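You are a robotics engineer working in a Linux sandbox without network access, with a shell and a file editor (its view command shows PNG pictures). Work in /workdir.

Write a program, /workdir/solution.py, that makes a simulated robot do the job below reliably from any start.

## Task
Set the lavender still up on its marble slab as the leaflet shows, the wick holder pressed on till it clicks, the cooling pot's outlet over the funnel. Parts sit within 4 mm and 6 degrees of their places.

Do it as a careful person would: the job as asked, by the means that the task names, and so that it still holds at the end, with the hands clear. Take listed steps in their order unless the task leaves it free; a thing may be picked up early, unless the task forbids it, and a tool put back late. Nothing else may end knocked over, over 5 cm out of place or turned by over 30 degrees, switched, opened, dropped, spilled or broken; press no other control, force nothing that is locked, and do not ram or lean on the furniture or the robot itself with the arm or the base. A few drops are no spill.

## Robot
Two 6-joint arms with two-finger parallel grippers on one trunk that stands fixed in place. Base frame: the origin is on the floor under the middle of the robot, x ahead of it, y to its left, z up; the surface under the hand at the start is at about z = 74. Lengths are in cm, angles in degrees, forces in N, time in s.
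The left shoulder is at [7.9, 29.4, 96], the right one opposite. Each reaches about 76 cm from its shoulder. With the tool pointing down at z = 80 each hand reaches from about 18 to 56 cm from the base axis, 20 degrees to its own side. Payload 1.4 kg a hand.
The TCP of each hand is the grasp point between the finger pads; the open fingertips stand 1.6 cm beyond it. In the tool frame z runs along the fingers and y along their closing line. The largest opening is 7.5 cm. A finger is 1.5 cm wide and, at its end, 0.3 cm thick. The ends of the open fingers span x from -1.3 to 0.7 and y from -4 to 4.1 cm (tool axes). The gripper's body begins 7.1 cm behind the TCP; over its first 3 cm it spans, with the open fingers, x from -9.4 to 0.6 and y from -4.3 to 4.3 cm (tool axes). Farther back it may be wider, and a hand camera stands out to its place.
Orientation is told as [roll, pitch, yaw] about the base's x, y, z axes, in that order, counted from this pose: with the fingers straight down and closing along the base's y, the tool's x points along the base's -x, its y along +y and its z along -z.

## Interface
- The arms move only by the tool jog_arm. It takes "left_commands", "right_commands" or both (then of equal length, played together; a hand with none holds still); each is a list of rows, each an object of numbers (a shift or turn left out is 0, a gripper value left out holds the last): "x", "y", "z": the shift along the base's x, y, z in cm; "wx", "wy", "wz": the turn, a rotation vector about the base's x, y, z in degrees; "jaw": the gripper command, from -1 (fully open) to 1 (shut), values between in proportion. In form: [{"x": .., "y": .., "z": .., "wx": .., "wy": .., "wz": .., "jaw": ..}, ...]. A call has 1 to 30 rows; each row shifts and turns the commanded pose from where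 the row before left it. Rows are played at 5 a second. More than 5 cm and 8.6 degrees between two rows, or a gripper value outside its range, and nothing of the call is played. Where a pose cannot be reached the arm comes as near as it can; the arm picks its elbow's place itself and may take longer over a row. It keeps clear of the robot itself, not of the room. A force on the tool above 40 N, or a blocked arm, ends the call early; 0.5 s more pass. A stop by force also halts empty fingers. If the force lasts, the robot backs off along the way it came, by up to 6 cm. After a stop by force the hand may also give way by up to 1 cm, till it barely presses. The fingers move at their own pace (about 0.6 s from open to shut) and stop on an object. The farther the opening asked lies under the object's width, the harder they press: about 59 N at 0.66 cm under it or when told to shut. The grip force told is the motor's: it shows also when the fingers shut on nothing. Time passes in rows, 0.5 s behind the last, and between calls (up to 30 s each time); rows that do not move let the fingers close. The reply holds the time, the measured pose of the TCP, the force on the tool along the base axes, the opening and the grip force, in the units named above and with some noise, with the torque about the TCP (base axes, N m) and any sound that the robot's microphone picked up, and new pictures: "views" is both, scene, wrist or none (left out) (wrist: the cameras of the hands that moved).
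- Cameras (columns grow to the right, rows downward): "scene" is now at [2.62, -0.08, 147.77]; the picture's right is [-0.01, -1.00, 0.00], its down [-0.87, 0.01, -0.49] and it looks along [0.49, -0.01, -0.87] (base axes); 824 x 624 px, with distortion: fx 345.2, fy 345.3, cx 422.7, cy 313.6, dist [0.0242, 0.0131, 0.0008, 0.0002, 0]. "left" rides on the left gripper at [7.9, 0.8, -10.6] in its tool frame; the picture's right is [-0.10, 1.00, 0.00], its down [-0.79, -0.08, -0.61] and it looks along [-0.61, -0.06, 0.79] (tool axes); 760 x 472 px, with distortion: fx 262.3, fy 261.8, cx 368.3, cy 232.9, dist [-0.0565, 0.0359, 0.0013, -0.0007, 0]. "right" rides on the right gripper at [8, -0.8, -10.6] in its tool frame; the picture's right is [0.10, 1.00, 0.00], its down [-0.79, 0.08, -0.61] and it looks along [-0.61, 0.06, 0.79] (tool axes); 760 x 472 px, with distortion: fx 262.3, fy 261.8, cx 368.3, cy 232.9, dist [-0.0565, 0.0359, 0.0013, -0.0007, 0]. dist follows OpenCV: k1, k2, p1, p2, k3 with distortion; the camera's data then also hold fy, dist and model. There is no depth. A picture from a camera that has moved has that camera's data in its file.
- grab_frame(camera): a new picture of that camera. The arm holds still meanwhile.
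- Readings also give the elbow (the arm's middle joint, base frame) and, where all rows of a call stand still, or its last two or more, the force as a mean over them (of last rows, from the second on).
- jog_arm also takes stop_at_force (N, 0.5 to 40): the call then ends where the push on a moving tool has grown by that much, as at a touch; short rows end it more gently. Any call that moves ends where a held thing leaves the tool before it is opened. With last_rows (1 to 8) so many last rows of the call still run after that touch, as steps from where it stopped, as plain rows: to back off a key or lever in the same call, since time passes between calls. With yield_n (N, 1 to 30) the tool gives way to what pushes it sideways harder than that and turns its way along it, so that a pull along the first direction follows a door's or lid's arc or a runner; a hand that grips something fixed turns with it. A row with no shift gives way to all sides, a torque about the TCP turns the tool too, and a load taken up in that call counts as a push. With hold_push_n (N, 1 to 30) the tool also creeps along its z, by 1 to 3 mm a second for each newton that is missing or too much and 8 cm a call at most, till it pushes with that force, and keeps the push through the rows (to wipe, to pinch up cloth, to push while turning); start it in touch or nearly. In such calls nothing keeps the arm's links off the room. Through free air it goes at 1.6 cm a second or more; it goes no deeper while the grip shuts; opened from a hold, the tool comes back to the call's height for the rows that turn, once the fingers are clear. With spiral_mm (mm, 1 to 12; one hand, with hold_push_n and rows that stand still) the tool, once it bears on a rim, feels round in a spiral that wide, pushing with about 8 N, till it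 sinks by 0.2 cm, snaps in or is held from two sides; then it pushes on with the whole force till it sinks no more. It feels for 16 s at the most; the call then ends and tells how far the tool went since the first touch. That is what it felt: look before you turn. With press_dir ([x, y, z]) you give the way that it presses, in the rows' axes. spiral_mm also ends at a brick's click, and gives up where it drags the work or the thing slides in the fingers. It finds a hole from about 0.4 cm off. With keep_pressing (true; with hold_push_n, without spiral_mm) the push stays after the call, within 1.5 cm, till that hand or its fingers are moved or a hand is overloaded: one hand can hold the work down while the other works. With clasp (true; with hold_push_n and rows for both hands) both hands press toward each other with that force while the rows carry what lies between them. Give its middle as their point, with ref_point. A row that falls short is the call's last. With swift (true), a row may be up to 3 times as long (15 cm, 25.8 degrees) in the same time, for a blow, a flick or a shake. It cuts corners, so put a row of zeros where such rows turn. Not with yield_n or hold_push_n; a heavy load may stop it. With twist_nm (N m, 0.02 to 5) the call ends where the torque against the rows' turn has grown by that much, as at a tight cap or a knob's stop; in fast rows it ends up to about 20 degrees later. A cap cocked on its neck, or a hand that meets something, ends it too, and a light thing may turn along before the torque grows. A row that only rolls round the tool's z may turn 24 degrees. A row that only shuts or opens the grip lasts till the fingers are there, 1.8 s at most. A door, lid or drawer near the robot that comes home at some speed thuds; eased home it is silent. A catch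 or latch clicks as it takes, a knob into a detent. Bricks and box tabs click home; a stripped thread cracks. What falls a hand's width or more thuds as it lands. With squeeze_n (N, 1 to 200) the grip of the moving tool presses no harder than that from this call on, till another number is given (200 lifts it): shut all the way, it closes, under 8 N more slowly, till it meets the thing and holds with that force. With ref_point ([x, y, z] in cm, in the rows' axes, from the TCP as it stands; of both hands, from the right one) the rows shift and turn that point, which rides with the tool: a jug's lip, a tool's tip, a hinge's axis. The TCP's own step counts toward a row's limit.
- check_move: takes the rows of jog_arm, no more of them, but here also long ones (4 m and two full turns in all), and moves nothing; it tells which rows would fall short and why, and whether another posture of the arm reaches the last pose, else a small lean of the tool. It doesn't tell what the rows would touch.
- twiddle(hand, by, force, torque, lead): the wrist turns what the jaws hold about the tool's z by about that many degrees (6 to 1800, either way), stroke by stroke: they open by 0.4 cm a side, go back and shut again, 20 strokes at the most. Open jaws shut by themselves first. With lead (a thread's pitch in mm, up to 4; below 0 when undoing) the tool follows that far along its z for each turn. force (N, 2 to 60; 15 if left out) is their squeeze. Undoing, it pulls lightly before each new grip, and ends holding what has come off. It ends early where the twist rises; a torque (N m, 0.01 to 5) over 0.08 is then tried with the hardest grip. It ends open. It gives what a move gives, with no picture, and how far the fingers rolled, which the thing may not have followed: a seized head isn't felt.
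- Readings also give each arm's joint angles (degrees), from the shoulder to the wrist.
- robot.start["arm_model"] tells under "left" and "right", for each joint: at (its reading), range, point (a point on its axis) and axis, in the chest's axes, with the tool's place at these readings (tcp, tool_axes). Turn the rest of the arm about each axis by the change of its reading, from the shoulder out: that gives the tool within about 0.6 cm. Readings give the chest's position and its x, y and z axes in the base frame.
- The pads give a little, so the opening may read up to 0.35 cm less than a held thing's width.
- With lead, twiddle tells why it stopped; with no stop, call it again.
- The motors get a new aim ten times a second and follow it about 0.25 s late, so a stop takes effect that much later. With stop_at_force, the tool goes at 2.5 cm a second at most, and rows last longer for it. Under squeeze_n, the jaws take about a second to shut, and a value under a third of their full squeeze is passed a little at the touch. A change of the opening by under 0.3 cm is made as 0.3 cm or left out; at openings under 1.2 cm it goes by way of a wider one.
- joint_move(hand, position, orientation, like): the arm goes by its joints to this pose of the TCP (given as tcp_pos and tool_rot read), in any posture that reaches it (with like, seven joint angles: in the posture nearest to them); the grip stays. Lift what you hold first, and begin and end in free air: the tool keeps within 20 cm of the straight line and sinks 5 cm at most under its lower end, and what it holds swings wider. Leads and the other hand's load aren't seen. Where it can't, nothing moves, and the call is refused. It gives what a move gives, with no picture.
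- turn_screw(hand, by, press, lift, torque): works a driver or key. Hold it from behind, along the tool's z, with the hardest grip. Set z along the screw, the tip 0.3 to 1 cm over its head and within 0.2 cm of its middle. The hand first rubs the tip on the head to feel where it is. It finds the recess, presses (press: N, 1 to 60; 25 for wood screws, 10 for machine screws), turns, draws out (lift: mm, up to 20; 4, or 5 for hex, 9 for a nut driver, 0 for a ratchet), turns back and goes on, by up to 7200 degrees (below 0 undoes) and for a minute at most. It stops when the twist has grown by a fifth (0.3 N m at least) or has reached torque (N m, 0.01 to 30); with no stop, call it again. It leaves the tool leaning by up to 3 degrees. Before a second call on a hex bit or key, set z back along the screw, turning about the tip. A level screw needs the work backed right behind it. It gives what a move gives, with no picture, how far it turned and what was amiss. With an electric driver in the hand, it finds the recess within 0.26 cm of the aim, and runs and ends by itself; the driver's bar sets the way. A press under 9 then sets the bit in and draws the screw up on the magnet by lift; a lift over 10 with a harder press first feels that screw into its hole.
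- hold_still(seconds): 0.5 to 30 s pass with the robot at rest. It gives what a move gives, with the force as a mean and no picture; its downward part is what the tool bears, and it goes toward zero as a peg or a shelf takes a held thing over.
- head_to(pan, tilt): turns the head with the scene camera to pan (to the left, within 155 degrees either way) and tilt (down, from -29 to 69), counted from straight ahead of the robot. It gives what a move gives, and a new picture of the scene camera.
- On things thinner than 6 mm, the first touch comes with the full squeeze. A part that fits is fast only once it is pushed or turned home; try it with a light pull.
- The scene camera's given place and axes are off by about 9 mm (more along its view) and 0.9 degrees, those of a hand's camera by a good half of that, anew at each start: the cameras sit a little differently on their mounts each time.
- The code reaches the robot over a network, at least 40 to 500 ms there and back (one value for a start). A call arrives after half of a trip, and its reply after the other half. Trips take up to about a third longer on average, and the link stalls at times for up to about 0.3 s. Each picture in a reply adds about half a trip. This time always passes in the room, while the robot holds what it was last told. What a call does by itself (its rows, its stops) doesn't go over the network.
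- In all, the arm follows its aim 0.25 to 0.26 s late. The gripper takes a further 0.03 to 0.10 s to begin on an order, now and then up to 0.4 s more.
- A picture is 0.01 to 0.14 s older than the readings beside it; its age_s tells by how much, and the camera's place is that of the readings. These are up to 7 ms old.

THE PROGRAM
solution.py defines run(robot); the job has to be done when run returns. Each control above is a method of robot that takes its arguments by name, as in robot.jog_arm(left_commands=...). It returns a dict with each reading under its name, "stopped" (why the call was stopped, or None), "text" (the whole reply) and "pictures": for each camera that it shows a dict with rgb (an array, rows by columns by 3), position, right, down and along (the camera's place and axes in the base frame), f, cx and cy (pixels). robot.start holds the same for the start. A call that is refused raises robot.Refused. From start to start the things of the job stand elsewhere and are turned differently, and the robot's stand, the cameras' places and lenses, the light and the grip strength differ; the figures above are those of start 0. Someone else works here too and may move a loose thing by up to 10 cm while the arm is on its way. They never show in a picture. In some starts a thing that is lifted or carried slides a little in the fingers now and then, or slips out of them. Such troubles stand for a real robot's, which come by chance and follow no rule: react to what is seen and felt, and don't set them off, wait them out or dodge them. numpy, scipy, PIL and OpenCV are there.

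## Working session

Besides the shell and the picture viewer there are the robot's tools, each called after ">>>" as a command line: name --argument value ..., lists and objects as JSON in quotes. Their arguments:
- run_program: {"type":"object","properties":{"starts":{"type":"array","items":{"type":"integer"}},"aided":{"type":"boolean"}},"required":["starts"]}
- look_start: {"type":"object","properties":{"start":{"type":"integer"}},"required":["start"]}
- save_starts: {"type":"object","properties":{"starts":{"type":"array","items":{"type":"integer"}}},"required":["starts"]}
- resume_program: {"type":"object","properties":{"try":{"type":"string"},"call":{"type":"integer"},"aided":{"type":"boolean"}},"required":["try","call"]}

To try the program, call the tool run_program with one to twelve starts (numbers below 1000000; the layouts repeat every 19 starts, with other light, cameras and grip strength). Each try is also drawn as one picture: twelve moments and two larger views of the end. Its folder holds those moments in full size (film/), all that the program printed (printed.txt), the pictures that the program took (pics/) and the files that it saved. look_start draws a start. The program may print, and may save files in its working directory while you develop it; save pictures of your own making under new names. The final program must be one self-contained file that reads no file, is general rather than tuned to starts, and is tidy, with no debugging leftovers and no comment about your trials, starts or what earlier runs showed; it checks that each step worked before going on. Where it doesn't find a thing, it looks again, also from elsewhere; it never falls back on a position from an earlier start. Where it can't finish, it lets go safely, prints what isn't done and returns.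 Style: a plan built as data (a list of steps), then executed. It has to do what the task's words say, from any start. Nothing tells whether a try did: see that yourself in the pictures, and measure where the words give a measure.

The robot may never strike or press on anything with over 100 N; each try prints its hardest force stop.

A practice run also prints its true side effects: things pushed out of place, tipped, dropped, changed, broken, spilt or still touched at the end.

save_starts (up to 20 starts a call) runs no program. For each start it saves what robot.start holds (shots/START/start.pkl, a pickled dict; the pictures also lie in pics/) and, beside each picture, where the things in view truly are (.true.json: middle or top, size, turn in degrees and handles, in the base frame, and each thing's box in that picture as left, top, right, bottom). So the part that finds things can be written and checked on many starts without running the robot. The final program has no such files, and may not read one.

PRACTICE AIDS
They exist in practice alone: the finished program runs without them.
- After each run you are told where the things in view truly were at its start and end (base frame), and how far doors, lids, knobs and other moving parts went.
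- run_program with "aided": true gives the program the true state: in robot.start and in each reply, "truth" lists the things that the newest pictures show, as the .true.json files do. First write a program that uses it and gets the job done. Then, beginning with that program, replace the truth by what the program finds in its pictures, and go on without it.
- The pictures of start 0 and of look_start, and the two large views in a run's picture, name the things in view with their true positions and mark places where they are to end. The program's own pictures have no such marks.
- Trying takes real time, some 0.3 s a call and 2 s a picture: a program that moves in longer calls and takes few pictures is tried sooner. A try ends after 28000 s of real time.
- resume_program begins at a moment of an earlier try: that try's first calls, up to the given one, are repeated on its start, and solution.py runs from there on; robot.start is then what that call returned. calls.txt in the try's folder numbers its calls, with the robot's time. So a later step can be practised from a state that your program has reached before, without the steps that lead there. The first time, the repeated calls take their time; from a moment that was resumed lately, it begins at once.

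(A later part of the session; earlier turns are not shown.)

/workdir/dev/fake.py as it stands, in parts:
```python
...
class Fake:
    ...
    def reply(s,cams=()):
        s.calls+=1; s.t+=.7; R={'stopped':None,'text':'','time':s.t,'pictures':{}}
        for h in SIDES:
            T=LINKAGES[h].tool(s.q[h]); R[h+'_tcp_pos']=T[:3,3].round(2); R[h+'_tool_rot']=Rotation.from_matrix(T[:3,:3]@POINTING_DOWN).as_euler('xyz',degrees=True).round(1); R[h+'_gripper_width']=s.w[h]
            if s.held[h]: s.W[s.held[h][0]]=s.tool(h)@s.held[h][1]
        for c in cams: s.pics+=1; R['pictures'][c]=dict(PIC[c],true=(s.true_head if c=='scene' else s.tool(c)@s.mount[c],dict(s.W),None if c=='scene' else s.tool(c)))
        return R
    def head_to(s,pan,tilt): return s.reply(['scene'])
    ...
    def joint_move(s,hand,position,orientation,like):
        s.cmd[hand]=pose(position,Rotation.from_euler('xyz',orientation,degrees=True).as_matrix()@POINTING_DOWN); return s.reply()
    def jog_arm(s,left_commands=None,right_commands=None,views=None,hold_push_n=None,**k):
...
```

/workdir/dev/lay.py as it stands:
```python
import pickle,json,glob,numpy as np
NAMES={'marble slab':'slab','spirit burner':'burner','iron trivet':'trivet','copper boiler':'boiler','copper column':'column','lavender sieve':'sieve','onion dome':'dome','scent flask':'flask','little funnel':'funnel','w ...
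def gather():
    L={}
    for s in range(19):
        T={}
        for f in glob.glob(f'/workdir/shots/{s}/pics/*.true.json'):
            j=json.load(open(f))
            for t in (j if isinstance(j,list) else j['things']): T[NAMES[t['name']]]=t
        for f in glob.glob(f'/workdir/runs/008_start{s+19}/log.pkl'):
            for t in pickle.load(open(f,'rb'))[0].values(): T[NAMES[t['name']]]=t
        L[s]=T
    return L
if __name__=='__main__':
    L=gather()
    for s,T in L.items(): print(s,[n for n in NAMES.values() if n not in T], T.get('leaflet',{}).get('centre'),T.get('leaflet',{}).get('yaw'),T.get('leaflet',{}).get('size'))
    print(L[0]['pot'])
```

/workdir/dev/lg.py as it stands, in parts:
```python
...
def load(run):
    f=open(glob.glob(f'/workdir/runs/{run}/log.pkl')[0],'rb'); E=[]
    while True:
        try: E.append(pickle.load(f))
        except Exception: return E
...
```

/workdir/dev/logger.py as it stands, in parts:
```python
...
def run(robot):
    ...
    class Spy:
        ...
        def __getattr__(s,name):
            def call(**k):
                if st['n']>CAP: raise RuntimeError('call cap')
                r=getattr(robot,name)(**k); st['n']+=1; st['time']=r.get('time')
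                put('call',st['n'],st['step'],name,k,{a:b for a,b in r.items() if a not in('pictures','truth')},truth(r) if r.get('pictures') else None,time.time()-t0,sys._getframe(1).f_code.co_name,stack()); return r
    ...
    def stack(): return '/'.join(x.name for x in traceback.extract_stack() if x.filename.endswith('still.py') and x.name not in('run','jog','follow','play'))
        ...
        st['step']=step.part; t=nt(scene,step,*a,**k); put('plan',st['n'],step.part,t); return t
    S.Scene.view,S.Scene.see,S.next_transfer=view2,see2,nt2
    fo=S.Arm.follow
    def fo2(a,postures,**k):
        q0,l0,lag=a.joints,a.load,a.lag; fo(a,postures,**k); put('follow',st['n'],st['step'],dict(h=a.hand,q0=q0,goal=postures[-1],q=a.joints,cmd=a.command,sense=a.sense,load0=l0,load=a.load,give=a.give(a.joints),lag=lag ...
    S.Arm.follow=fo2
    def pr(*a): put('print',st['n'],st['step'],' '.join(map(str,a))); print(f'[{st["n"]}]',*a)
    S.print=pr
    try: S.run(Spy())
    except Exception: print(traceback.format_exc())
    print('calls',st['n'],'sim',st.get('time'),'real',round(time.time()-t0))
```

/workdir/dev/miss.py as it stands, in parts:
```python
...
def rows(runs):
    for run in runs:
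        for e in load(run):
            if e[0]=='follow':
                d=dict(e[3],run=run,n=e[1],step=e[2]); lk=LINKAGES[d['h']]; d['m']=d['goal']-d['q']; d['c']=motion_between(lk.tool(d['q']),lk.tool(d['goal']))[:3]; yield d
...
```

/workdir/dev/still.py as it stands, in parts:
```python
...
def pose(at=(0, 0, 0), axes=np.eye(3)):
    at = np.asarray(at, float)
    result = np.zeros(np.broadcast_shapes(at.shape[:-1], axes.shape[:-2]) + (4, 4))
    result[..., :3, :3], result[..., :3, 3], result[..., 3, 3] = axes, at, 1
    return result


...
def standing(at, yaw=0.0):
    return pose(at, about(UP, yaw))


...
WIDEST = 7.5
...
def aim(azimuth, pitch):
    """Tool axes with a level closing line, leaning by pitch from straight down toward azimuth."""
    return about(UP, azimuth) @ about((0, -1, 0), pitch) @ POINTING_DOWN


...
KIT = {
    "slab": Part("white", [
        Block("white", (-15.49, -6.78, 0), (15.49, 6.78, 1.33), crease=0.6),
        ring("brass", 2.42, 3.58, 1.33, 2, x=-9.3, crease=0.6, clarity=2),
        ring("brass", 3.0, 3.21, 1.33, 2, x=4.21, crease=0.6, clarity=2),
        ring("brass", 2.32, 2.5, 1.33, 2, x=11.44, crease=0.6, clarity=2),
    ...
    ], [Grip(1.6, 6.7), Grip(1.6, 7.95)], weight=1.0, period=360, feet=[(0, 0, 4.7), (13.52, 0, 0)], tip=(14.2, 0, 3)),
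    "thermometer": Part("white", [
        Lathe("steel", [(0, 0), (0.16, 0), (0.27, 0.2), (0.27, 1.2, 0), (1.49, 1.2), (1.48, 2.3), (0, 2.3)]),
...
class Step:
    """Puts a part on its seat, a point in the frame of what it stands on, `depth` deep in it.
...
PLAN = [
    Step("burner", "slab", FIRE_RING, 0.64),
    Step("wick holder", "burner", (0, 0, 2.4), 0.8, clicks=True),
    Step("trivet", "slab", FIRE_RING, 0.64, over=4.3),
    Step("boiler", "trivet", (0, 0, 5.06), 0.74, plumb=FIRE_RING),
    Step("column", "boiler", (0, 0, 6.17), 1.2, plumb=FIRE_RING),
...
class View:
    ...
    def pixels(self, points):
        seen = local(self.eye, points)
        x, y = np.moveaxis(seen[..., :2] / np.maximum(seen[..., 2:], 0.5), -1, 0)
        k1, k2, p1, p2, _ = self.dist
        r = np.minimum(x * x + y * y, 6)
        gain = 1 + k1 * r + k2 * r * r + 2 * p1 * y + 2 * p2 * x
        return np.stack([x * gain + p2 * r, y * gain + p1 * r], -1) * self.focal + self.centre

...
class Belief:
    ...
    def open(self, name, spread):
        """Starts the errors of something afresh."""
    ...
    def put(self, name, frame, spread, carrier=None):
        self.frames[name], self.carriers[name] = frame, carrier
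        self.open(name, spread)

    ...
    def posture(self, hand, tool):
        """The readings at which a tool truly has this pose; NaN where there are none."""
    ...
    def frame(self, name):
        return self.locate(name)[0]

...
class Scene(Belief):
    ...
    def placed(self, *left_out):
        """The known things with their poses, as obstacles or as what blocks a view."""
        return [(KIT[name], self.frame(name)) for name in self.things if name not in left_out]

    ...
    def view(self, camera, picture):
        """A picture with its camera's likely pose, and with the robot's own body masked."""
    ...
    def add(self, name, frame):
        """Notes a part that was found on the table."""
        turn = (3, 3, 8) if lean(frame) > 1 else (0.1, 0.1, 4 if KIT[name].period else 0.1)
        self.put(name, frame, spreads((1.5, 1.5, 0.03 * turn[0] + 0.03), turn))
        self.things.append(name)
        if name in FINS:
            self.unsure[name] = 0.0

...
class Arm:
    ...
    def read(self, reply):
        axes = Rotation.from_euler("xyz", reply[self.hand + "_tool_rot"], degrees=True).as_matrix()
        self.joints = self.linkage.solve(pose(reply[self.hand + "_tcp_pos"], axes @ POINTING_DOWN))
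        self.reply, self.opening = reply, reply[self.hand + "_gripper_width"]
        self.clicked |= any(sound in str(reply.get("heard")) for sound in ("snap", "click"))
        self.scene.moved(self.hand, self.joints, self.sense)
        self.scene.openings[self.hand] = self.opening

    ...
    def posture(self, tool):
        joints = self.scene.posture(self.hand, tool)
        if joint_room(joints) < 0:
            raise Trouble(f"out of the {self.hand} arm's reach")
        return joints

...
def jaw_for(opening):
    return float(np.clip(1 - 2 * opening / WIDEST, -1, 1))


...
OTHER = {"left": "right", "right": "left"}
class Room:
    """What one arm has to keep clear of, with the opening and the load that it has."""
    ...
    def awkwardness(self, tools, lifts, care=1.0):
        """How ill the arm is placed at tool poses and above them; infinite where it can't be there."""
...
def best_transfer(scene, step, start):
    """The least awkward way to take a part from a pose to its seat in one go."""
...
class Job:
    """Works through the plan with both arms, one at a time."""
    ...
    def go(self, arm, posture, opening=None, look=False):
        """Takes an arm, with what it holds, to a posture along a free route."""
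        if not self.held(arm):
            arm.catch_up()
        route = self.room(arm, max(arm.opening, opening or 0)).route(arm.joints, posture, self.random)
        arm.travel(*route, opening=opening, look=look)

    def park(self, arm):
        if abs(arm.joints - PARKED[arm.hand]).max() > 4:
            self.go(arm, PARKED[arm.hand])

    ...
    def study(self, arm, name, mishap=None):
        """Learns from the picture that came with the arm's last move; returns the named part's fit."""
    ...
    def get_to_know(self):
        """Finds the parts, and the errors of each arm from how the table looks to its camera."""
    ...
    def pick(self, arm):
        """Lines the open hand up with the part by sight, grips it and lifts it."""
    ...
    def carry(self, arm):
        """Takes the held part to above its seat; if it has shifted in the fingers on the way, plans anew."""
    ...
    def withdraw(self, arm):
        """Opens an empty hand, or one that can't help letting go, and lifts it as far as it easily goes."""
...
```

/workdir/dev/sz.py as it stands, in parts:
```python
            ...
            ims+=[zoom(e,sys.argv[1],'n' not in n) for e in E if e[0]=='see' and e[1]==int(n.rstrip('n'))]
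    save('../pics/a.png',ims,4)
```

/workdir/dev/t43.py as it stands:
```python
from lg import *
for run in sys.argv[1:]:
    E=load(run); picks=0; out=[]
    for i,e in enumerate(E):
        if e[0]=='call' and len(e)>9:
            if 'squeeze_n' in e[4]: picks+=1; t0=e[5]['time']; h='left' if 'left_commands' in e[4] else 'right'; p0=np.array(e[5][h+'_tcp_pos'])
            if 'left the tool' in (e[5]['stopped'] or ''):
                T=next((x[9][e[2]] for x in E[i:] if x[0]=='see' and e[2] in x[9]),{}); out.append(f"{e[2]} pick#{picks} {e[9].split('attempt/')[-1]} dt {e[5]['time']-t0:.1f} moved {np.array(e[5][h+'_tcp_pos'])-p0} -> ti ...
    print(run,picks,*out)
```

```bash
cd /workdir/dev; cat lg.py tr.py fake.py; cat exp4.py
```

```text
from kitfit import *
import glob
def load(run):
    f=open(glob.glob(f'/workdir/runs/{run}/log.pkl')[0],'rb'); E=[]
    while True:
        try: E.append(pickle.load(f))
        except Exception: return E
def pic(e):
    p=dict(e[4]); p['rgb']=cv2.imdecode(p['rgb'],1); return p
def centre(n,F):
    k=KIT[n]; c={'pot':(1.93,0,3.75),'pipe':(6.75,0,4.75),'pipe rest':(6.75,-2.5,3.24),'slab':(0,0,1)}.get(n,(0,0,k.height/2)); return apply(F,np.array(c,float))[0]
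def world_yaw(E):
    """yaw of the belief's frame against the true one, from the parts at the first pick"""
    T={}
    for e in E:
        if e[0]=='see':
            T={**e[9],**T}; F=e[8]
            if e[2]=='wick holder': break
    N=[n for n in T if n in F and n not in('leaflet','burner','wick holder')]
    if len(N)<3: return np.eye(3)
    A=np.array([centre(n,F[n])[:2]@[1,1j] for n in N]); B=np.array([np.array(T[n]['centre'][:2])@[1,1j] for n in N])
    for _ in range(2):
        r=np.vdot(A-A.mean(),B-B.mean()); r/=abs(r); k=abs((A-A.mean())*r-B+B.mean())<1.5; A,B=(A[k],B[k]) if k.sum()>2 else (A,B)
    return about(UP,np.degrees(np.angle(r)))
def show(E,lo=0,hi=9999,calls=True):
    W=world_yaw(E)
    for e in E:
        if not lo<=e[1]<=hi: continue
        if e[0]=='call' and calls:
            _,n,step,name,k,r,T,rt,_,stack=e; h=k.get('hand') or ('left' if 'left_commands' in k else 'right'); rows=k.get(h+'_commands',[])
            extra=[l for l in r['text'].split('\n') if not re.match(r'(time|left_|right_|chest|head pan|picture|left joints|right joints|stops so far)',l)]
            print(f'{n} t{r["time"]:.0f} r{rt:.0f} {stack.split("/",1)[-1]} {len(rows)}r',{a:b for a,b in k.items() if a in('hold_push_n','squeeze_n')} or '',np.array(r[h+'_tcp_pos']),'F',np.round(r[h+'_ft_force']),'w',r[h+'_gripper_width'],' '.join(extra)[:300])
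        if e[0]=='see':
            _,n,step,cam,p,before,doubts,Q,F,T,stack=e; o=f'   see{n} '+' '.join(f'{a[:3]}{q*100:.0f}'+(f'/{s:.0f}' if s>6 else '') for a,(q,s,sh) in Q.items() if sh>.3 or a==step)
            st=next((s for s in PLAN if s.part==step),None)
            if st and step in T and step in F:
                ref=st.onto if st.onto in T and 'place' in stack else 'slab'
                if ref in T:
                    tr=np.array(T[step]['centre'])-T[ref]['centre']; es=W@(centre(step,F[step])-centre(ref,F[ref])); o+=f' | true-{ref[:3]} {tr} err {es-tr} tilt {T[step].get("tilt")}/{lean(F[step]):.1f}'
            print(o)
        if e[0]=='follow' and calls and e[3]['load']!=e[3]['load0']: print(f"   load {e[3]['load']:.2f}")
        if e[0]=='plan': t=e[3]; print(f'PLAN {e[2]} onto {t.step.onto} {t.hand} cost {t.cost:.1f} pitch {np.degrees(np.arccos(-t.tool[2,2])):.0f}')
        if e[0]=='print': print('PRINT',e[3])
if __name__=='__main__':
    show(load(sys.argv[1]),*[int(a) for a in sys.argv[2:]])
"""changes of the truth over a run"""
from lg import *
E=load(sys.argv[1]); last={}; names=sys.argv[2:]
for e in E:
    if e[0]=='plan': t=e[3]
    if e[0]=='print': print(e[1],e[3][:90])
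    if e[0]=='see':
        for a,T in e[9].items():
            if names and a not in names: continue
            v=(np.array(T['centre']),T['yaw'],T.get('tilt',0))
            if a in last and (a!=e[2] or names) and (norm(v[0]-last[a][0][0])>.25 or abs(v[2]-last[a][0][2])>2 or abs(wrapped(v[1]-last[a][0][1]))>3): print(f'{last[a][1]}..{e[1]} during {e[2]}: {a}',*last[a][0],'->',*v)
            last[a]=(v,e[1])
"""offline stand-in: friction model, mocked vision"""
from feas import *
import feas, time, traceback
PIC={k:{a:b for a,b in p.items()} for k,p in pickle.load(open('../shots/0/start.pkl','rb'))['pictures'].items()}
class Fake:
    class Refused(Exception): pass
    def __init__(s,seed):
        s.rng=r=np.random.default_rng(seed); s.W=frames(L[seed%19]); st=pickle.load(open(f'../shots/{seed%19}/start.pkl','rb'))
        s.q={h:np.delete(st[h+'_joint angles'],2) for h in SIDES}; s.cmd={h:LINKAGES[h].tool(s.q[h]) for h in SIDES}; s.off={h:np.clip(r.normal(0,1.8,6),-4,4) for h in SIDES}
        s.mount={h:nudged(MOUNTS[h],r.normal(0,[.3]*3+[.003]*3)) for h in SIDES}; s.w={h:7.5 for h in SIDES}; s.held={h:None for h in SIDES}; s.t=0; s.pics=0; s.calls=0; s.low=(9,''); s.notes=[]; s.drops=list(r.choice([p.part for p in PLAN],int(os.environ.get('DROPS',0)),replace=False))
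        s.head=View(PIC['scene']).eye; s.true_head=nudged(s.head,r.normal(0,[.5]*3+[.008]*3)); s.start=s.reply(SIDES)
    def tool(s,h): return LINKAGES[h].tool(s.q[h]+s.off[h])
    def reply(s,cams=()):
        s.calls+=1; s.t+=.7; R={'stopped':None,'text':'','time':s.t,'pictures':{}}
        for h in SIDES:
            T=LINKAGES[h].tool(s.q[h]); R[h+'_tcp_pos']=T[:3,3].round(2); R[h+'_tool_rot']=Rotation.from_matrix(T[:3,:3]@POINTING_DOWN).as_euler('xyz',degrees=True).round(1); R[h+'_gripper_width']=s.w[h]
            if s.held[h]: s.W[s.held[h][0]]=s.tool(h)@s.held[h][1]
        for c in cams: s.pics+=1; R['pictures'][c]=dict(PIC[c],true=(s.true_head if c=='scene' else s.tool(c)@s.mount[c],dict(s.W),None if c=='scene' else s.tool(c)))
        return R
    def head_to(s,pan,tilt): return s.reply(['scene'])
    def hold_still(s,seconds): return s.reply()
    def joint_move(s,hand,position,orientation,like):
        s.cmd[hand]=pose(position,Rotation.from_euler('xyz',orientation,degrees=True).as_matrix()@POINTING_DOWN); return s.reply()
    def jog_arm(s,left_commands=None,right_commands=None,views=None,hold_push_n=None,**k):
        h='left' if left_commands else 'right'; rows=left_commands or right_commands; assert 1<=len(rows)<=30; lk=LINKAGES[h]; M=lk.weight_moments(s.q[h]); jit=s.rng.normal(0,JITTER); path=[]
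        for r in rows:
            m=np.array([r.get(a,0) for a in ROW_KEYS]); assert norm(m[:3])<=5 and norm(m[3:])<=8.6; s.cmd[h]=nudged(s.cmd[h],m*np.repeat([1,np.pi/180],3)); c=lk.solve(s.cmd[h]); M=lk.weight_moments(c); c=c-SAG_PER_MOMENT*M; band=FRICTION_LAG+LAG_PER_MOMENT*abs(M)+jit; s.t+=.2
            if s.held[h] and np.isfinite(c).all(): c=c-KIT[s.held[h][0]].weight*np.degrees(lk.jacobian(c,apply(s.tool(h)@s.held[h][1],KIT[s.held[h][0]].middle)[0])[2])/100/STIFFNESS
            assert np.isfinite(c).all()
            s.q[h]=np.clip(s.q[h],c-band,c+band); path.append(s.q[h]+s.off[h])
            if 'jaw' in r: s.jaw(h,(1-r['jaw'])*3.75)
            if s.held[h] and s.held[h][0] in s.drops and (s.tool(h)@s.held[h][1])[2,3]>s.W[s.held[h][0]][2,3]+3:
                n=s.held[h][0]; s.drops.remove(n); s.held[h]=None; s.w[h]=0; s.cmd={a:LINKAGES[a].tool(s.q[a]) for a in SIDES}
                if KIT[n].topples:
                    for _ in range(50):
                        F=standing(np.r_[s.W[n][:2,3]+s.rng.normal(0,1.5,2),74],s.rng.uniform(0,360))@KIT[n].resting(KIT[n].topples)
                        if all(KIT[m].distance(local(G,apply(F,KIT[n].skin))).min()>0 for m,G in s.W.items() if m!=n): s.W[n]=F; break
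                R=s.reply(); R['stopped']='left the tool'; return R
        hd=s.held[h]; sc=S.Scene(); room=Room(sc,h,[(KIT[n],F) for n,F in s.W.items() if not(hd and n==hd[0])],s.w[h],other_posture=s.q[OTHER[h]]); g=room.gaps(np.array(path))[1]
        if g.min()<s.low[0]: s.low=(round(g.min(),2),np.unravel_index(g.argmin(),g.shape)[1].item(),s.now)
        if hold_push_n and hd: s.q[h]=lk.solve(raised(s.tool(h),s.W['burner'][2,3]+2.4-(s.tool(h)@hd[1])[2,3]))-s.off[h]; R=s.reply([h] if views else ()); R['text']='sound: a click'; return R
        return s.reply([h] if views else ())
    def jaw(s,h,w):
        T=s.tool(h); s.t+=.5
        if w<.1 and not s.held[h]:
            for n,F in s.W.items():
                for g in KIT[n].grips:
                    p=local(F,apply(T,PAD+[0,-g.beside,0]))[0]
                    if norm(p[:2])<.6 and abs(p[2]-g.tips-1.1)<.9:
                        rel=np.linalg.inv(T)@F; rel[1,3]-=local(T,apply(F,np.array([0,0,p[2]])))[0,1]+g.beside; s.held[h]=(n,rel); s.w[h]=g.width-.1; return
        if s.held[h]:
            if w<s.w[h]: return
            n=s.held[h][0]; F=T@s.held[h][1]; s.held[h]=None; z=74; e=None
            for st in PLAN+[PIPE_AT_REST]:
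                a=apply(s.W[st.onto],np.array(st.seat))[0]
                if st.part==n and norm(a-F[:3,3])<1.5: z=a[2]; e=F[:3,3]-a
            if e is None or norm(e[:2])>.2 or abs(e[2])>.3: s.notes.append(f'{n}:{e if e is None else e.round(2)}')
            s.W[n]=standing((*F[:2,3],z),heading(F[:3,0]))
        s.w[h]=w
    now=''
class MockView(View):
    def __init__(s,p):
        s.true=p.get('true'); s.rgb=p['rgb']; s.dist=np.array(p['dist'],float); s.focal=np.array([p['f'],p['fy']]); s.centre=np.array([p['cx'],p['cy']])
        s.eye=pose(p['position'],Rotation.from_matrix(np.array([p['right'],p['down'],p['along']]).T).as_matrix()); s.tones=np.ones((472,760,1),np.float32); s.free=np.pad(np.ones(np.subtract(s.rgb.shape[:2],6),np.uint8),3)
def mock_fit(view,part,expected,spread,others=()):
    eye,W,tool=view.true; F=tool if part is Fingers else W[next(n for n in KIT if KIT[n] is part)]; F=view.eye@np.linalg.inv(eye)@F
    if part is not Fingers and not part.period: F=F@standing((0,0,0),heading(local(F,expected[:3,1][None]+F[:3,3])[0])-90)
    o=Outline(view,part,expected,others)
    if not o.enough: return None
    J=o.drawn(expected)[2]; info=(J.T*o.weights*.5)@J; K=np.linalg.inv(spread+np.diag(np.repeat([.02,.002],3)**2)); z=motion_between(expected,F)
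    d=np.linalg.solve(info+K,info@z+J.T@(np.sqrt(o.weights*.5)*np.random.normal(0,.7,len(J)))); su=d@K@d
    return Fit(nudged(expected,d),info,K@d,.55 if su<40 else .1,su,o)
def mock_survey(view,names,known,fallen=()):
    eye,W,_=view.true; out={}
    for n in names:
        F=W[n]; m=apply(F,KIT[n].mark); p=view.pixels(apply(view.eye@np.linalg.inv(eye),m)); out[n]=pose(view.meeting(p,m[0,2])[0]-m[0])@F
    return out
def mock_push(a,posture,forces,point): a.bear(-forces[-1],point); a.clicked|=max(forces)>10
S.Arm.push=mock_push
S.View=MockView; S.fit=mock_fit; S.survey=mock_survey; S.turned_right=lambda v,n,f:(f,.3); S.Scene.presence=lambda s,n,f:f.quality
def one(seed):
    R=Fake(seed); t0=time.time(); out=[]; nt=S.next_transfer
    def spy(scene,step,*a,**k):
        R.now=step.part; t=nt(scene,step,*a,**k); out.append(f'{step.part[:2]}{"" if t.step==step else "*"}{t.hand[0]}{np.degrees(np.arccos(-t.tool[2,2])):.0f}'+(f'({t.cost:.0f})' if t.cost>3.5 else '')); return t
    S.next_transfer=spy; S.print=lambda *a:out.append('['+' '.join(map(str,a))+']')
    try: S.run(R)
    except Exception: out.append(traceback.format_exc())
    S.next_transfer=nt
    return f'{seed} '+' '.join(out)+f' | sim {R.t:.0f} calls {R.calls} pics {R.pics} cpu {time.time()-t0:.0f} low {R.low} {R.notes}'
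if __name__=='__main__':
    with Pool(2) as p:
        for r in p.imap(one,[int(a) for a in sys.argv[1:]]): print(r,flush=True)
import pickle, numpy as np, still as S
from lay import NAMES
np.set_printoptions(precision=2,suppress=True,linewidth=200)
def load(run):
    f=open(f'/workdir/runs/{run}/log.pkl','rb'); E=[]
    while True:
        try: E.append(pickle.load(f))
        except Exception: return E
def restore(robot,run,n):
    E=load(run); job=S.Job(robot); sc=pickle.loads([e for e in E if e[0]=='see' and e[1]<=n][-1][5]); job.scene=sc
    job.transfer=[e for e in E if e[0]=='plan' and e[1]<=n][-1][3]
    for h,a in job.arms.items():
        a.scene=sc; d=[e[3] for e in E if e[0]=='follow' and e[1]<=n and e[3]['h']==h][-1]
        a.short=np.zeros(6); a.command,a.sense,a.lag,a.load=d['cmd'],d['sense'],d['lag'],d['load']; a.read(robot.start)
    return job,job.arms[job.transfer.hand]
def tell(arm,tag):
    arm.look(); T={NAMES[t['name']]:t for t in arm.reply['truth'] if t['name'] in NAMES}
    print(tag,'tool',arm.linkage.tool(arm.joints)[:3,3],'w',arm.opening,*[(n,T[n]['centre'],T[n]['yaw'],T[n]['tilt']) for n in('funnel','flask') if n in T])
MODE=open('/workdir/dev/mode').read().split()
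def run(robot):
    C={224.0:('020_start2',86),214.9:('020_start5',89),229.6:('020_start5',99),255.0:('020_start3',75),327.9:('020_start1',137),342.7:('020_start1',146),206.8:('020_start2',77)}; k=min(C,key=lambda t:abs(t-robot.start['time'])); print(C[k],robot.start['time'])
    job,arm=restore(robot,*C[k]); tell(arm,'start'); sc=job.scene
    if MODE[2]=='open':
        arm.set_opening(4.2); tell(arm,'ajar'); arm.set_opening(5.6); tell(arm,'open')
        arm.glide(S.raised(arm.tool,4)); tell(arm,'up')
    if MODE[2]=='push':
        q=arm.joints
        for f in(1,2,3,4,6,8,11):
            arm.push(q,f,sc.frames['funnel'][:3,3]); tell(arm,f'push {f}')
        arm.push(arm.joints,0,arm.load_point); tell(arm,'ease'); arm.set_opening(5.6); tell(arm,'open')
    if MODE[2]=='loose':
        arm.glide(S.raised(arm.tool,0.7)); tell(arm,'lifted')
        for f in(60,22,12,7,4,2,1):
            arm.jog([{'jaw':1.0},{},{},{}],squeeze_n=f); tell(arm,f'squeeze {f} {arm.reply[arm.hand+"_grasp_force"]}')
        arm.glide(S.raised(arm.tool,-1.7),stride=.5); tell(arm,'down')
        arm.glide(S.raised(arm.tool,2)); tell(arm,'up')
```

```bash
cd /workdir/dev; export OMP_NUM_THREADS=1 OPENBLAS_NUM_THREADS=1; python t43.py $(ls ../runs | grep -E '^02[4-9]' | while read r; do [ -f ../runs/$r/log.pkl ] && echo $r; done) 2>&1 | tail; python - <<'E'
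from lg import *
for run in ['029_start45','029_start49','027_start42','027_start40','027_start48']:
    E=load(run)
    for i,e in enumerate(E):
        if e[0]=='call' and 'left the tool' in (e[5]['stopped'] or ''):
            print(run,e[1],e[2]); print(e[5]['text'][:900]); print([ (k,len(v)) if isinstance(v,list) else (k,v) for k,v in e[4].items()])
            break
E=load('029_start45')
print([e for e in E if e[0]=='see'][-1][9]['pipe'])
E
df -h /workdir | tail -1
```

```text
027_start40 15 pot pick#11 place/carry/go/travel dt 5.1 moved [-2.61 -0.87  7.05] -> tilt 0
027_start42 16
027_start44 2
027_start48 3
029_start44 15
029_start45 14 pipe pick#14 pick/glide dt 2.4 moved [0.48 0.02 5.29] -> tilt 98
029_start46 14
029_start47 14
029_start49 14 pedestal pick#10 place/carry/go/travel dt 5.0 moved [14.08 14.24 13.58] -> tilt 90
029_start45 254 pipe
time: 560.5
left_tcp_pos: [24.19, 47.72, 100.12]
left_tool_rot: [0.5, 0.5, 39.3]
left_ft_force: [-1.3, 0.4, -0.9]
left_mean force: [0.03, 0.14, -0.34]
left_wrist_torque: [-0.02, -0.02, -0.01]
left_gripper_width: 4.32
left_grasp_force: 0.0
left_joint angles: [-43.2, 6.1, 0.0, 93.4, 81.0, 90.5, -3.9]
left_elbow: [9.51, 33.28, 122.2]
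right_tcp_pos: [57.51, -36.84, 90.58]
right_tool_rot: [1.8, -52.3, 8.3]
right_ft_force: [0.6, 0.6, 1.2]
right_mean force: [0.16, -0.01, -3.12]
right_wrist_torque: [0.0, 0.02, -0.01]
right_gripper_width: 0.0
right_grasp_force: 45.1
right_joint angles: [-12.1, 26.3, 0.0, 102.6, 1.1, 72.1, -13.0]
right_elbow: [19.41, -32.89, 119.7]
right joints allow a turn about the tool's z of: [130.0, -100.0]
chest position: [-0.01, 0.0, 95.97]
chest axes: [[1.0, 0.0, 0.0], [0.0, 1.0, 0.0], [0.0, 0.0, 1.0]]
head pan, tilt: [-0.1, 57.0]
stopped in row 8 (right hand): the held th
[('right_commands', 8), ('views', 'wrist')]
029_start49 195 pedestal
time: 448.4
left_tcp_pos: [24.64, 47.53, 100.03]
left_tool_rot: [-0.2, 0.7, 40.0]
left_ft_force: [0.3, 0.4, -0.5]
left_wrist_torque: [0.05, 0.0, 0.04]
left_gripper_width: 4.37
left_grasp_force: 0.0
left_joint angles: [-42.8, 6.8, 0.0, 92.9, 81.0, 89.9, -2.9]
left_elbow: [9.7, 33.51, 122.22]
right_tcp_pos: [45.67, -33.1, 95.04]
right_tool_rot: [23.9, -25.8, -79.1]
right_ft_force: [-0.2, -0.2, -2.4]
right_wrist_torque: [-0.03, 0.03, -0.07]
right_gripper_width: 0.0
right_grasp_force: 41.0
right_joint angles: [-3.1, 4.7, 0.0, 111.2, 33.3, 106.7, 65.8]
right_elbow: [10.09, -30.2, 122.3]
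right joints allow a turn about the tool's z of: [50.0, -190.0]
chest position: [-0.0, -0.01, 95.98]
chest axes: [[1.0, 0.0, 0.0], [0.0, 1.0, 0.0], [0.0, 0.0, 1.0]]
head pan, tilt: [-0.1, 57.1]
stopped in row 6 (right hand): the held thing left the tool; the commanded pose is now the measured one
[('right_commands', 22), ('views', 'wrist')]
027_start40 207 pot
time: 436.5
left_tcp_pos: [25.11, 48.36, 100.15]
left_tool_rot: [0.2, 0.0, 40.9]
left_ft_force: [-0.8, -1.1, 0.1]
left_wrist_torque: [0.0, -0.06, -0.01]
left_gripper_width: 4.38
left_grasp_force: 0.1
left_joint angles: [-43.3, 8.2, 0.0, 90.9, 81.0, 90.2, -2.5]
left_elbow: [10.2, 33.99, 122.11]
right_tcp_pos: [41.82, -25.71, 88.0]
right_tool_rot: [-2.6, 1.8, 53.9]
right_ft_force: [-0.7, 0.3, -1.3]
right_wrist_torque: [0.08, -0.04, 0.05]
right_gripper_width: 0.0
right_grasp_force: 42.9
right_joint angles: [12.9, 29.2, 0.0, 91.1, 59.3, 93.2, -41.1]
right_elbow: [20.51, -26.71, 119.08]
right joints allow a turn about the tool's z of: [170.0, -70.0]
chest position: [-0.01, -0.0, 96.01]
chest axes: [[1.0, 0.0, 0.0], [0.0, 1.0, 0.0], [0.0, 0.0, 1.0]]
head pan, tilt: [0.1, 57.0]
stopped in row 7 (right hand): the held thing left the tool; the commanded pose is now the measured one
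[('right_commands', 29), ('views', 'wrist')]
{'name': 'swan neck pipe', 'centre': [53.1, -41.5, 76.8], 'size': [15.6, 2.1, 9.5], 'yaw': -117.0, 'tilt': 98, 'foot_top_z': [74.6, 78.9]}
/dev/vda        252G  6.4G   75G   8% /
```

```bash
cd /workdir/dev; cp -r src src_v6; python - <<'E'
s=open('logger.py').read()
s=s.replace("def run(robot):\n","def run(robot,main=None,hook=None):\n")
s=s.replace("r=getattr(robot,name)(**k); st['n']+=1;","r=hook(robot,name,k,stack(),st) if hook else getattr(robot,name)(**k); st['n']+=1;")
s=s.replace("try: S.run(Spy())","try: main(Spy(),st,put) if main else S.run(Spy())")
open('logger.py','w').write(s)
E
cat > dropper.py <<'E'
"""practice: lets the held part fall at a chosen moment, as a slip does"""
import numpy as np, still as S
class Dropper:
    def __init__(s,seed): s.rng=np.random.default_rng(seed); s.left=None; s.want=lambda st:False; s.count=0
    def __call__(s,robot,name,k,stack,st):
        h='left' if 'left_commands' in k else 'right'; rows=k.get(h+'_commands')
        if name=='jog_arm' and s.left is not None and ('pick/glide' in stack or 'carry/go' in stack):
            if s.left<len(rows):
                n=max(s.left,1); rows=[dict(r) for r in rows[:n+2]]; rows[n-1]['jaw']=S.jaw_for(min(s.width+0.7,7.5)); s.left=None; s.count+=1
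                robot.jog_arm(**{h+'_commands':rows}); r=robot.jog_arm(**{h+'_commands':[{'jaw':1.0}]})
                r=dict(robot.joint_move(hand=h,position=list(map(float,r[h+'_tcp_pos'])),orientation=list(map(float,r[h+'_tool_rot'])),like=list(map(float,r[h+'_joint angles']))))
                r['stopped']='the held thing left the tool (practice)'; return r
            s.left-=len(rows)
        r=getattr(robot,name)(**k)
        if 'squeeze_n' in k and 'pick' in stack:
            s.left=None
            if s.want(st): s.left=int(s.rng.integers(5,19)); s.width=r[h+'_gripper_width']
        return r
E
cat > exp6.py <<'E'
"""drops every part once, and takes pictures of how it lies"""
import numpy as np, still as S, logger, traceback, cv2, pickle
from still import *
from dropper import Dropper
logger.CAP=700
def close_looks(job,spot):
    axes=aim(*np.meshgrid(np.arange(0,360,45.0),(0.0,20.0,40.0))).reshape(-1,3,3); tools=pose(spot-9*axes[...,2],axes); ways=[]
    for arm in job.arms.values():
        cost=Room(job.scene,arm.hand,job.scene.placed(),WIDEST).awkwardness(tools,(0,))
        ways+=[(c,arm,t) for c,t in zip(cost,tools) if np.isfinite(c)]
    ways.sort(key=first); return ways
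def main(robot,st,put):
    job=S.Job(robot); job.get_to_know(); sc=job.scene; rng=D.rng
    tops={'burner':1.4,'wick holder':3.8,'trivet':1.4,'boiler':6.4,'column':12.6,'sieve':14,'dome':17.3,'flask':1.4,'funnel':5.2,'pedestal':1.4,'pot':7.8,'coil':8.7,'pipe':18,'thermometer':26}
    order=[PLAN[i] for i in rng.permutation(14)]
    for step in order:
        n=step.part
        try:
            if n in sc.missing: print(n,'missing'); continue
            x=-9.3 if n in('burner','wick holder','trivet','boiler','column','sieve','dome','pipe','thermometer') else 11.44 if n in('flask','funnel') else 4.21
            st['step']=n; job.transfer=S.best_transfer(sc,Step(n,'slab',(x,0,tops[n]),step.depth),sc.frame(n)); arm=job.arms[job.transfer.hand]
            if np.isinf(job.transfer.cost): print(n,'no transfer'); job.transfer=None; continue
            c=D.count
            try: job.pick(arm); job.carry(arm)
            except Trouble as t: why=str(t)
            z=sc.frame(n)[2,3]-74; at=sc.frame(n)[:3,3]
            job.withdraw(arm); job.transfer=None
            if D.count==c: print(n,'not dropped',why); continue
            for a in job.arms.values(): job.park(a)
            r=robot.head_to(pan=0,tilt=57); T={logger.NAMES[t['name']]:t for t in r['truth'] if t['name'] in logger.NAMES}
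            def keep(cam,p): p=dict(p); p['rgb']=cv2.imencode('.png',p['rgb'])[1]; put('shot',st['n'],n,cam,p,pickle.dumps(sc),T,at)
            keep('head',r['pictures']['scene']); t=T.get(n)
            print(f'{n}: from {z:.1f} ->',t and (np.round(np.array(t['centre'])-at,1)[:2],t['centre'][2],t.get('tilt')),[(m,x.get('tilt')) for m,x in T.items() if m!=n and m in sc.things and m!='leaflet' and x.get('tilt',0)>5])
            if t and t['centre'][2]>74:
                ways=close_looks(job,np.array(t['centre']))
                for c,a,tool in [ways[0],ways[min(4,len(ways)-1)]] if ways else []:
                    job.park(job.arms[OTHER[a.hand]]); job.go(a,a.posture(tool),WIDEST,look=True); keep(a.hand+' camera',a.reply['pictures'][a.hand]); job.study(a,None)
                sc.add(n,standing((*t['centre'][:2],74)) if t.get('tilt',0)<5 and not KIT[n].period else standing((200,0,74)))
        except Exception: print(n,traceback.format_exc()[-400:]); job.transfer=None
def run(robot):
    global D; D=Dropper(int(abs(robot.start['left_tcp_pos'][0])*100)); D.want=lambda st:True
    logger.run(robot,main,D)
E
printf "import sys; sys.path.insert(0,'/workdir/dev')\nfrom exp6 import run\n" > ../solution.py; ./build.sh; cat build.sh
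```

```text
#!/bin/bash
cd /workdir/dev; cat src/*.py > still.py
```

>>> run_program --starts '[12,13,14]' --aided true

```text
start 12: the program ran to its end; ended at 597 s after 281 calls; force stops 0; side effects: none; picture: runs/030_start12/film.png
truly, at the start (base frame, cm): marble slab middle [36.3, 0.5, 75.0], turned -86.0 degrees; spirit burner middle [41.3, 46.3, 75.6], turned -133.0 degrees; iron trivet middle [29.7, 28.5, 76.9], turned -107.0 degrees; copper boiler middle [42.6, 28.5, 77.7], turned 175.0 degrees; copper column middle [51.1, 4.0, 76.8], turned 87.0 degrees; lavender sieve middle [30.0, 46.3, 77.0], turned -179.0 degrees; onion dome middle [56.7, 31.7, 77.3], turned -168.0 degrees; scent flask middle [54.3, -7.7, 76.5], turned 59.0 degrees; little funnel middle [47.7, -3.3, 75.4], turned 86.0 degrees; walnut pedestal middle [26.1, -37.5, 77.5], turned 78.0 degrees; cooling pot middle [24.6, -26.9, 77.7], turned -86.0 degrees; cooling coil middle [35.9, -32.8, 79.2], turned -176.0 degrees; swan neck pipe middle [60.9, -34.5, 79.4], turned -82.0 degrees; still thermometer middle [51.8, -15.4, 75.1], turned -87.0 degrees; wick holder middle [23.8, 7.4, 74.9], turned -163.0 degrees; pipe holder middle [58.4, -34.9, 77.2], turned -82.0 degrees
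truly, at the end (base frame, cm): marble slab middle [36.3, 0.5, 75.0], turned -86.0 degrees; iron trivet middle [28.2, 27.6, 76.9], turned -104.0 degrees; copper boiler middle [42.5, 28.5, 77.7], turned 174.0 degrees; lavender sieve middle [34.1, 43.0, 77.0], turned 179.0 degrees; onion dome middle [56.5, 15.2, 76.7], turned 47.0 degrees; scent flask middle [43.0, -25.3, 76.1], turned -113.0 degrees; little funnel middle [37.6, -10.4, 76.5], turned 16.0 degrees; walnut pedestal middle [30.0, -33.3, 76.8], turned 139.0 degrees; cooling pot middle [34.7, -15.2, 79.0], turned -87.0 degrees; cooling coil middle [48.0, -29.1, 76.5], turned -33.0 degrees; swan neck pipe middle [61.7, -25.8, 75.0], turned -27.0 degrees; still thermometer middle [35.4, 5.7, 77.0], turned 111.0 degrees; wick holder middle [23.8, 7.4, 74.9], turned -163.0 degrees; pipe holder middle [58.3, -34.8, 77.2], turned -82.0 degrees
sieve: from 9.6 -> (array([-3. ,  6.7]), 77.0, 0) []
burner: from 10.1 -> (array([-7.4, 11.2]), 75.6, 0) []
pipe: from 10.8 -> (array([  4.9, -15. ]), 75.0, 99) []
dome: from 20.9 -> (array([17.6,  1.5]), 76.7, 122) []
trivet: from 6.2 -> (array([-5.6,  6.6]), 76.9, 0) [('dome', 122)]
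coil: from 14.8 -> (array([  9.4, -19.6]), 76.5, 96) [('dome', 122)]
flask: from 5.5 -> (array([11.5,  3.2]), 76.1, 90) [('dome', 122), ('coil', 96)]
funnel not dropped the held thing left the tool (practice)
boiler: from -0.0 -> (array([ 0.3, -0.4]), 77.7, 0) [('dome', 122), ('flask', 90), ('coil', 96)]
pot: from 11.0 -> (array([ -2. , -11.8]), 79.2, 33) [('dome', 122), ('flask', 90), ('coil', 96)]
pedestal: from 4.5 -> (array([3.7, 4. ]), 76.8, 90) [('dome', 122), ('flask', 90), ('pot', 33), ('coil', 96)]
column: from 5.1 -> (array([-1.9,  9.5]), 76.9, 90) [('dome', 121), ('flask', 90), ('pedestal', 90), ('pot', 33), ('coil', 96)]
thermometer: from 29.9 -> (array([-0. , -4.5]), 77.0, 158) [('column', 90), ('dome', 121), ('flask', 90)]
wick holder not dropped the fingers did not close on the wick holder as they should
calls 255 sim 597.3 real 1611

start 13: the program ran to its end; ended at 595 s after 282 calls; force stops 0; side effects: none; picture: runs/030_start13/film.png
truly, at the start (base frame, cm): marble slab middle [44.3, -12.5, 75.0], turned -133.0 degrees; spirit burner middle [50.3, 33.0, 75.6], turned 138.0 degrees; iron trivet middle [35.8, 21.9, 76.9], turned -46.0 degrees; copper boiler middle [50.1, 13.0, 77.7], turned -18.0 degrees; copper column middle [33.4, 38.6, 76.8], turned 156.0 degrees; lavender sieve middle [64.2, 37.2, 77.0], turned 130.0 degrees; onion dome middle [43.5, 44.6, 77.3], turned -175.0 degrees; scent flask middle [60.5, -52.4, 76.5], turned -64.0 degrees; little funnel middle [66.0, -23.7, 75.4], turned -39.0 degrees; walnut pedestal middle [38.5, -39.3, 77.5], turned 31.0 degrees; cooling pot middle [54.5, -38.5, 77.7], turned -108.0 degrees; cooling coil middle [39.0, -56.8, 79.2], turned 59.0 degrees; swan neck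 pipe middle [76.8, -40.0, 79.4], turned -86.0 degrees; still thermometer middle [52.1, -55.5, 75.1], turned 155.0 degrees; wick holder middle [57.0, 24.2, 74.9], turned -36.0 degrees
truly, at the end (base frame, cm): 
funnel: from 8.3 -> (array([7.9, 3.4]), 76.8, 41) []
pot: from 8.1 -> (array([-3.5, -4.2]), 76.6, 89) [('funnel', 41)]
coil: from 7.8 -> (array([-4.5, -8.6]), 79.2, 0) [('funnel', 41), ('pot', 89)]
burner: from 11.6 -> (array([-3. , 11.6]), 75.6, 0) [('funnel', 41), ('pot', 89)]
column: from 12.1 -> (array([-5.7, 17.3]), 76.9, 90) [('funnel', 41)]
wick holder: from 7.4 -> (array([ 5. , 11.2]), 74.9, 0) [('column', 90), ('funnel', 41)]
pedestal: from 6.4 -> (array([ -5.5, -12. ]), 76.8, 90) [('column', 90), ('funnel', 41)]
boiler: from 7.7 -> (array([-2.9,  8.3]), 77.7, 0) [('column', 90), ('funnel', 41), ('pedestal', 90)]
dome: from 20.5 -> (array([16.1, 19.6]), 76.7, 121) [('column', 90), ('funnel', 41), ('pedestal', 90)]
flask: from 5.9 -> (array([-2.7, -4.9]), 76.1, 90) [('column', 90), ('dome', 121), ('funnel', 41)]
trivet: from 16.8 -> (array([-2.7,  4.3]), 76.9, 0) [('column', 90), ('dome', 121), ('flask', 90), ('funnel', 41)]
thermometer: from 23.1 -> None []
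pipe: from 11.6 -> None []
sieve: from 9.6 -> None []
calls 254 sim 594.5 real 1612

start 14: the program ran to its end; ended at 548 s after 257 calls; force stops 0; side effects: hs boiler on the floor; hs pedestal on the floor; picture: runs/030_start14/film.png
truly, at the start (base frame, cm): marble slab middle [50.8, -14.5, 75.0], turned -88.0 degrees; spirit burner middle [37.6, 1.7, 75.6], turned 8.0 degrees; iron trivet middle [37.3, 22.1, 76.9], turned -86.0 degrees; copper boiler middle [68.0, -9.2, 77.7], turned -7.0 degrees; copper column middle [71.8, 19.2, 76.8], turned -81.0 degrees; lavender sieve middle [45.9, 7.8, 77.0], turned -143.0 degrees; onion dome middle [52.4, 31.4, 77.3], turned -157.0 degrees; scent flask middle [68.9, -29.4, 76.5], turned 40.0 degrees; little funnel middle [68.2, -23.0, 75.4], turned -94.0 degrees; walnut pedestal middle [41.6, -52.2, 77.5], turned 27.0 degrees; cooling pot middle [37.6, -22.1, 77.7], turned 95.0 degrees; cooling coil middle [51.3, -44.2, 79.2], turned -98.0 degrees; swan neck pipe middle [65.4, -44.2, 79.4], turned -102.0 degrees; still thermometer middle [50.1, -36.7, 75.1], turned -49.0 degrees; wick holder middle [49.1, 16.1, 74.9], turned -83.0 degrees; pipe holder middle [62.9, -43.7, 77.2], turned -102.0 degrees
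truly, at the end (base frame, cm): marble slab middle [50.8, -14.5, 75.0], turned -88.0 degrees; spirit burner middle [50.0, -5.1, 77.6], turned 80.0 degrees; iron trivet middle [37.5, 21.3, 76.9], turned -91.0 degrees; copper column middle [55.7, -8.2, 78.6], turned 1.0 degrees; lavender sieve middle [45.9, 7.6, 77.0], turned -145.0 degrees; onion dome middle [52.8, 31.4, 77.3], turned -158.0 degrees; scent flask middle [68.0, -27.2, 76.5], turned 33.0 degrees; little funnel middle [68.2, -23.0, 75.4], turned -94.0 degrees; cooling pot middle [37.6, -22.1, 77.7], turned 95.0 degrees; cooling coil middle [58.6, -32.4, 76.5], turned 109.0 degrees; swan neck pipe middle [62.6, -37.2, 77.2], turned -103.0 degrees; still thermometer middle [50.6, -36.6, 75.0], turned -55.0 degrees; wick holder middle [59.8, 5.6, 74.9], turned 45.0 degrees
pedestal: from 5.9 -> (array([-75.2,  -0.2]), 2.8, 90) []
thermometer: from 12.4 -> (array([ -4.5, -10.3]), 75.0, 42) []
coil: from 4.9 -> (array([ 7.6, 12.2]), 76.5, 96) [('thermometer', 42)]
sieve: from 15.6 -> (array([-3.7,  7.7]), 77.0, 0) [('coil', 96), ('thermometer', 42)]
column: from 17.0 -> (array([1.4, 2.6]), 78.8, 168) [('thermometer', 42)]
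dome: from 5.0 -> (array([-0.8,  0.4]), 77.3, 0) [('column', 168), ('thermometer', 42)]
pipe: from 12.6 -> (array([ -0.8, -15. ]), 77.2, 100) [('column', 168), ('thermometer', 42)]
boiler not dropped the held thing left the tool (practice)
pot: from -0.0 -> (array([0.3, 2.1]), 77.7, 0) [('column', 168), ('pipe', 100), ('thermometer', 42)]
flask: from 14.0 -> (array([ 4.4, -0.8]), 76.5, 0) [('column', 168), ('pipe', 100), ('thermometer', 42)]
wick holder: from 6.9 -> (array([ 9.2, 11.4]), 74.9, 140) [('column', 168), ('pipe', 100), ('thermometer', 42)]
funnel missing
burner: from 4.8 -> (array([-0.8,  0.1]), 77.6, 90) [('column', 172), ('pipe', 100), ('thermometer', 42), ('wick holder', 140)]
trivet: from 8.0 -> (array([-2.6,  6.9]), 76.9, 0) [('burner', 90), ('column', 172), ('thermometer', 42), ('wick holder', 140)]
calls 233 sim 548.1 real 1521
```

```bash
cd /workdir/dev; cat sv.py sz.py | head -60; cat > sh1.py <<'E'
from lg import *
def shots(runs):
    out=[]
    for run in runs:
        for e in load(run):
            if e[0]=='shot': out.append((run,)+e)
    return out
RUNS=['030_start12','030_start13','030_start14']
if __name__=='__main__':
    tiles=[]; seen=set()
    for run,_,n,name,cam,p,sc,T,at in shots(RUNS):
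        if cam=='head' or (run,name) in seen or T[name].get('tilt',0)<5: continue
        seen.add((run,name)); sc=pickle.loads(sc); p=dict(p); p['rgb']=cv2.imdecode(p['rgb'],1); v=sc.view(cam,p); c=v.pixels(np.array([T[name]['centre']]))[0].astype(int)
        im=np.pad(p['rgb'],((120,120),(120,120),(0,0)))[c[1]:c[1]+240,c[0]:c[0]+240].copy(); cv2.putText(im,f"{run[-2:]} {name} {T[name]['tilt']}",(2,14),0,.5,(255,0,0),1); tiles.append(im)
    tiles+=[tiles[0]*0]*(-len(tiles)%5)
    cv2.imwrite('../pics/a.png',np.vstack([np.hstack(tiles[i:i+5]) for i in range(0,len(tiles),5)])[...,::-1])
E
python sh1.py
```

```text
from lg import *
def draw(e,names=None,crop=None,k=1.0):
    p=pic(e); v=View(p); F=e[8]; v.eye=F[e[3]]; im=(255*(p['rgb']/255)**.75).astype('uint8'); im=cv2.resize(im,None,fx=k,fy=k,interpolation=cv2.INTER_CUBIC)
    if e[3]!='head': h=e[3].split()[0]; v.mask_fingers(F[h],pickle.loads(e[5]).openings[h])
    for n in F:
        if n in KIT and (names is None or n in names):
            o=Outline(v,KIT[n],F[n],[(KIT[m],F[m]) for m in F if m in KIT and m!=n])
            if len(o.rows):
                for q in o.drawn(F[n])[0]: cv2.circle(im,tuple(int(x) for x in ((q+.5)*k-.5)*16),12,(0,255,0),-1,cv2.LINE_AA,4)
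    if crop: im=im[int(crop[1]*k):int(crop[3]*k),int(crop[0]*k):int(crop[2]*k)]
    im=np.ascontiguousarray(im[::-1,::-1] if e[3]!='head' else im); cv2.putText(im,f'{e[1]} {e[2]}',(5,18),0,.55,(255,255,0),1); return im
if __name__=='__main__':
    ims=[]; C={}
    for a in sys.argv[1:]:
        run,ns=a.split(':'); E=load(run)
        for n in ns.split(','):
            for e in E:
                if e[0]=='see' and e[1]==int(n.rstrip('wn')): ims.append(cv2.resize(draw(e,() if 'n' in n else None),(560,420),interpolation=cv2.INTER_AREA) if 'w' in n or e[3]=='head' else draw(e,() if 'n' in n else None,crop=(168,40,568,340),k=1.4))
    save('../pics/a.png',ims,3 if len(ims)>4 else 2)
from sv import *
def zoom(e,name,dots=True,n=370):
    sc=pickle.loads(e[5]); p=pic(e); v=View(p); F=e[8]; v.eye=F[e[3]]
    if e[3]!='head': h=e[3].split()[0]; v.mask_fingers(F[h],sc.openings[h])
    im=overlay(v,KIT[name],F[name],[(KIT[m],F[m]) for m in F if m in KIT and m!=name],n,dots); cv2.putText(im,f'{e[1]} {e[7].get(name,(0,))[0]:.2f}',(5,18),0,.55,(255,255,0),1); return im
if __name__=='__main__':
    ims=[]
    for a in sys.argv[2:]:
        run,ns=a.split(':'); E=load(run)
        for n in ns.split(','):
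            ims+=[zoom(e,sys.argv[1],'n' not in n) for e in E if e[0]=='see' and e[1]==int(n.rstrip('n'))]
    save('../pics/a.png',ims,4)
```

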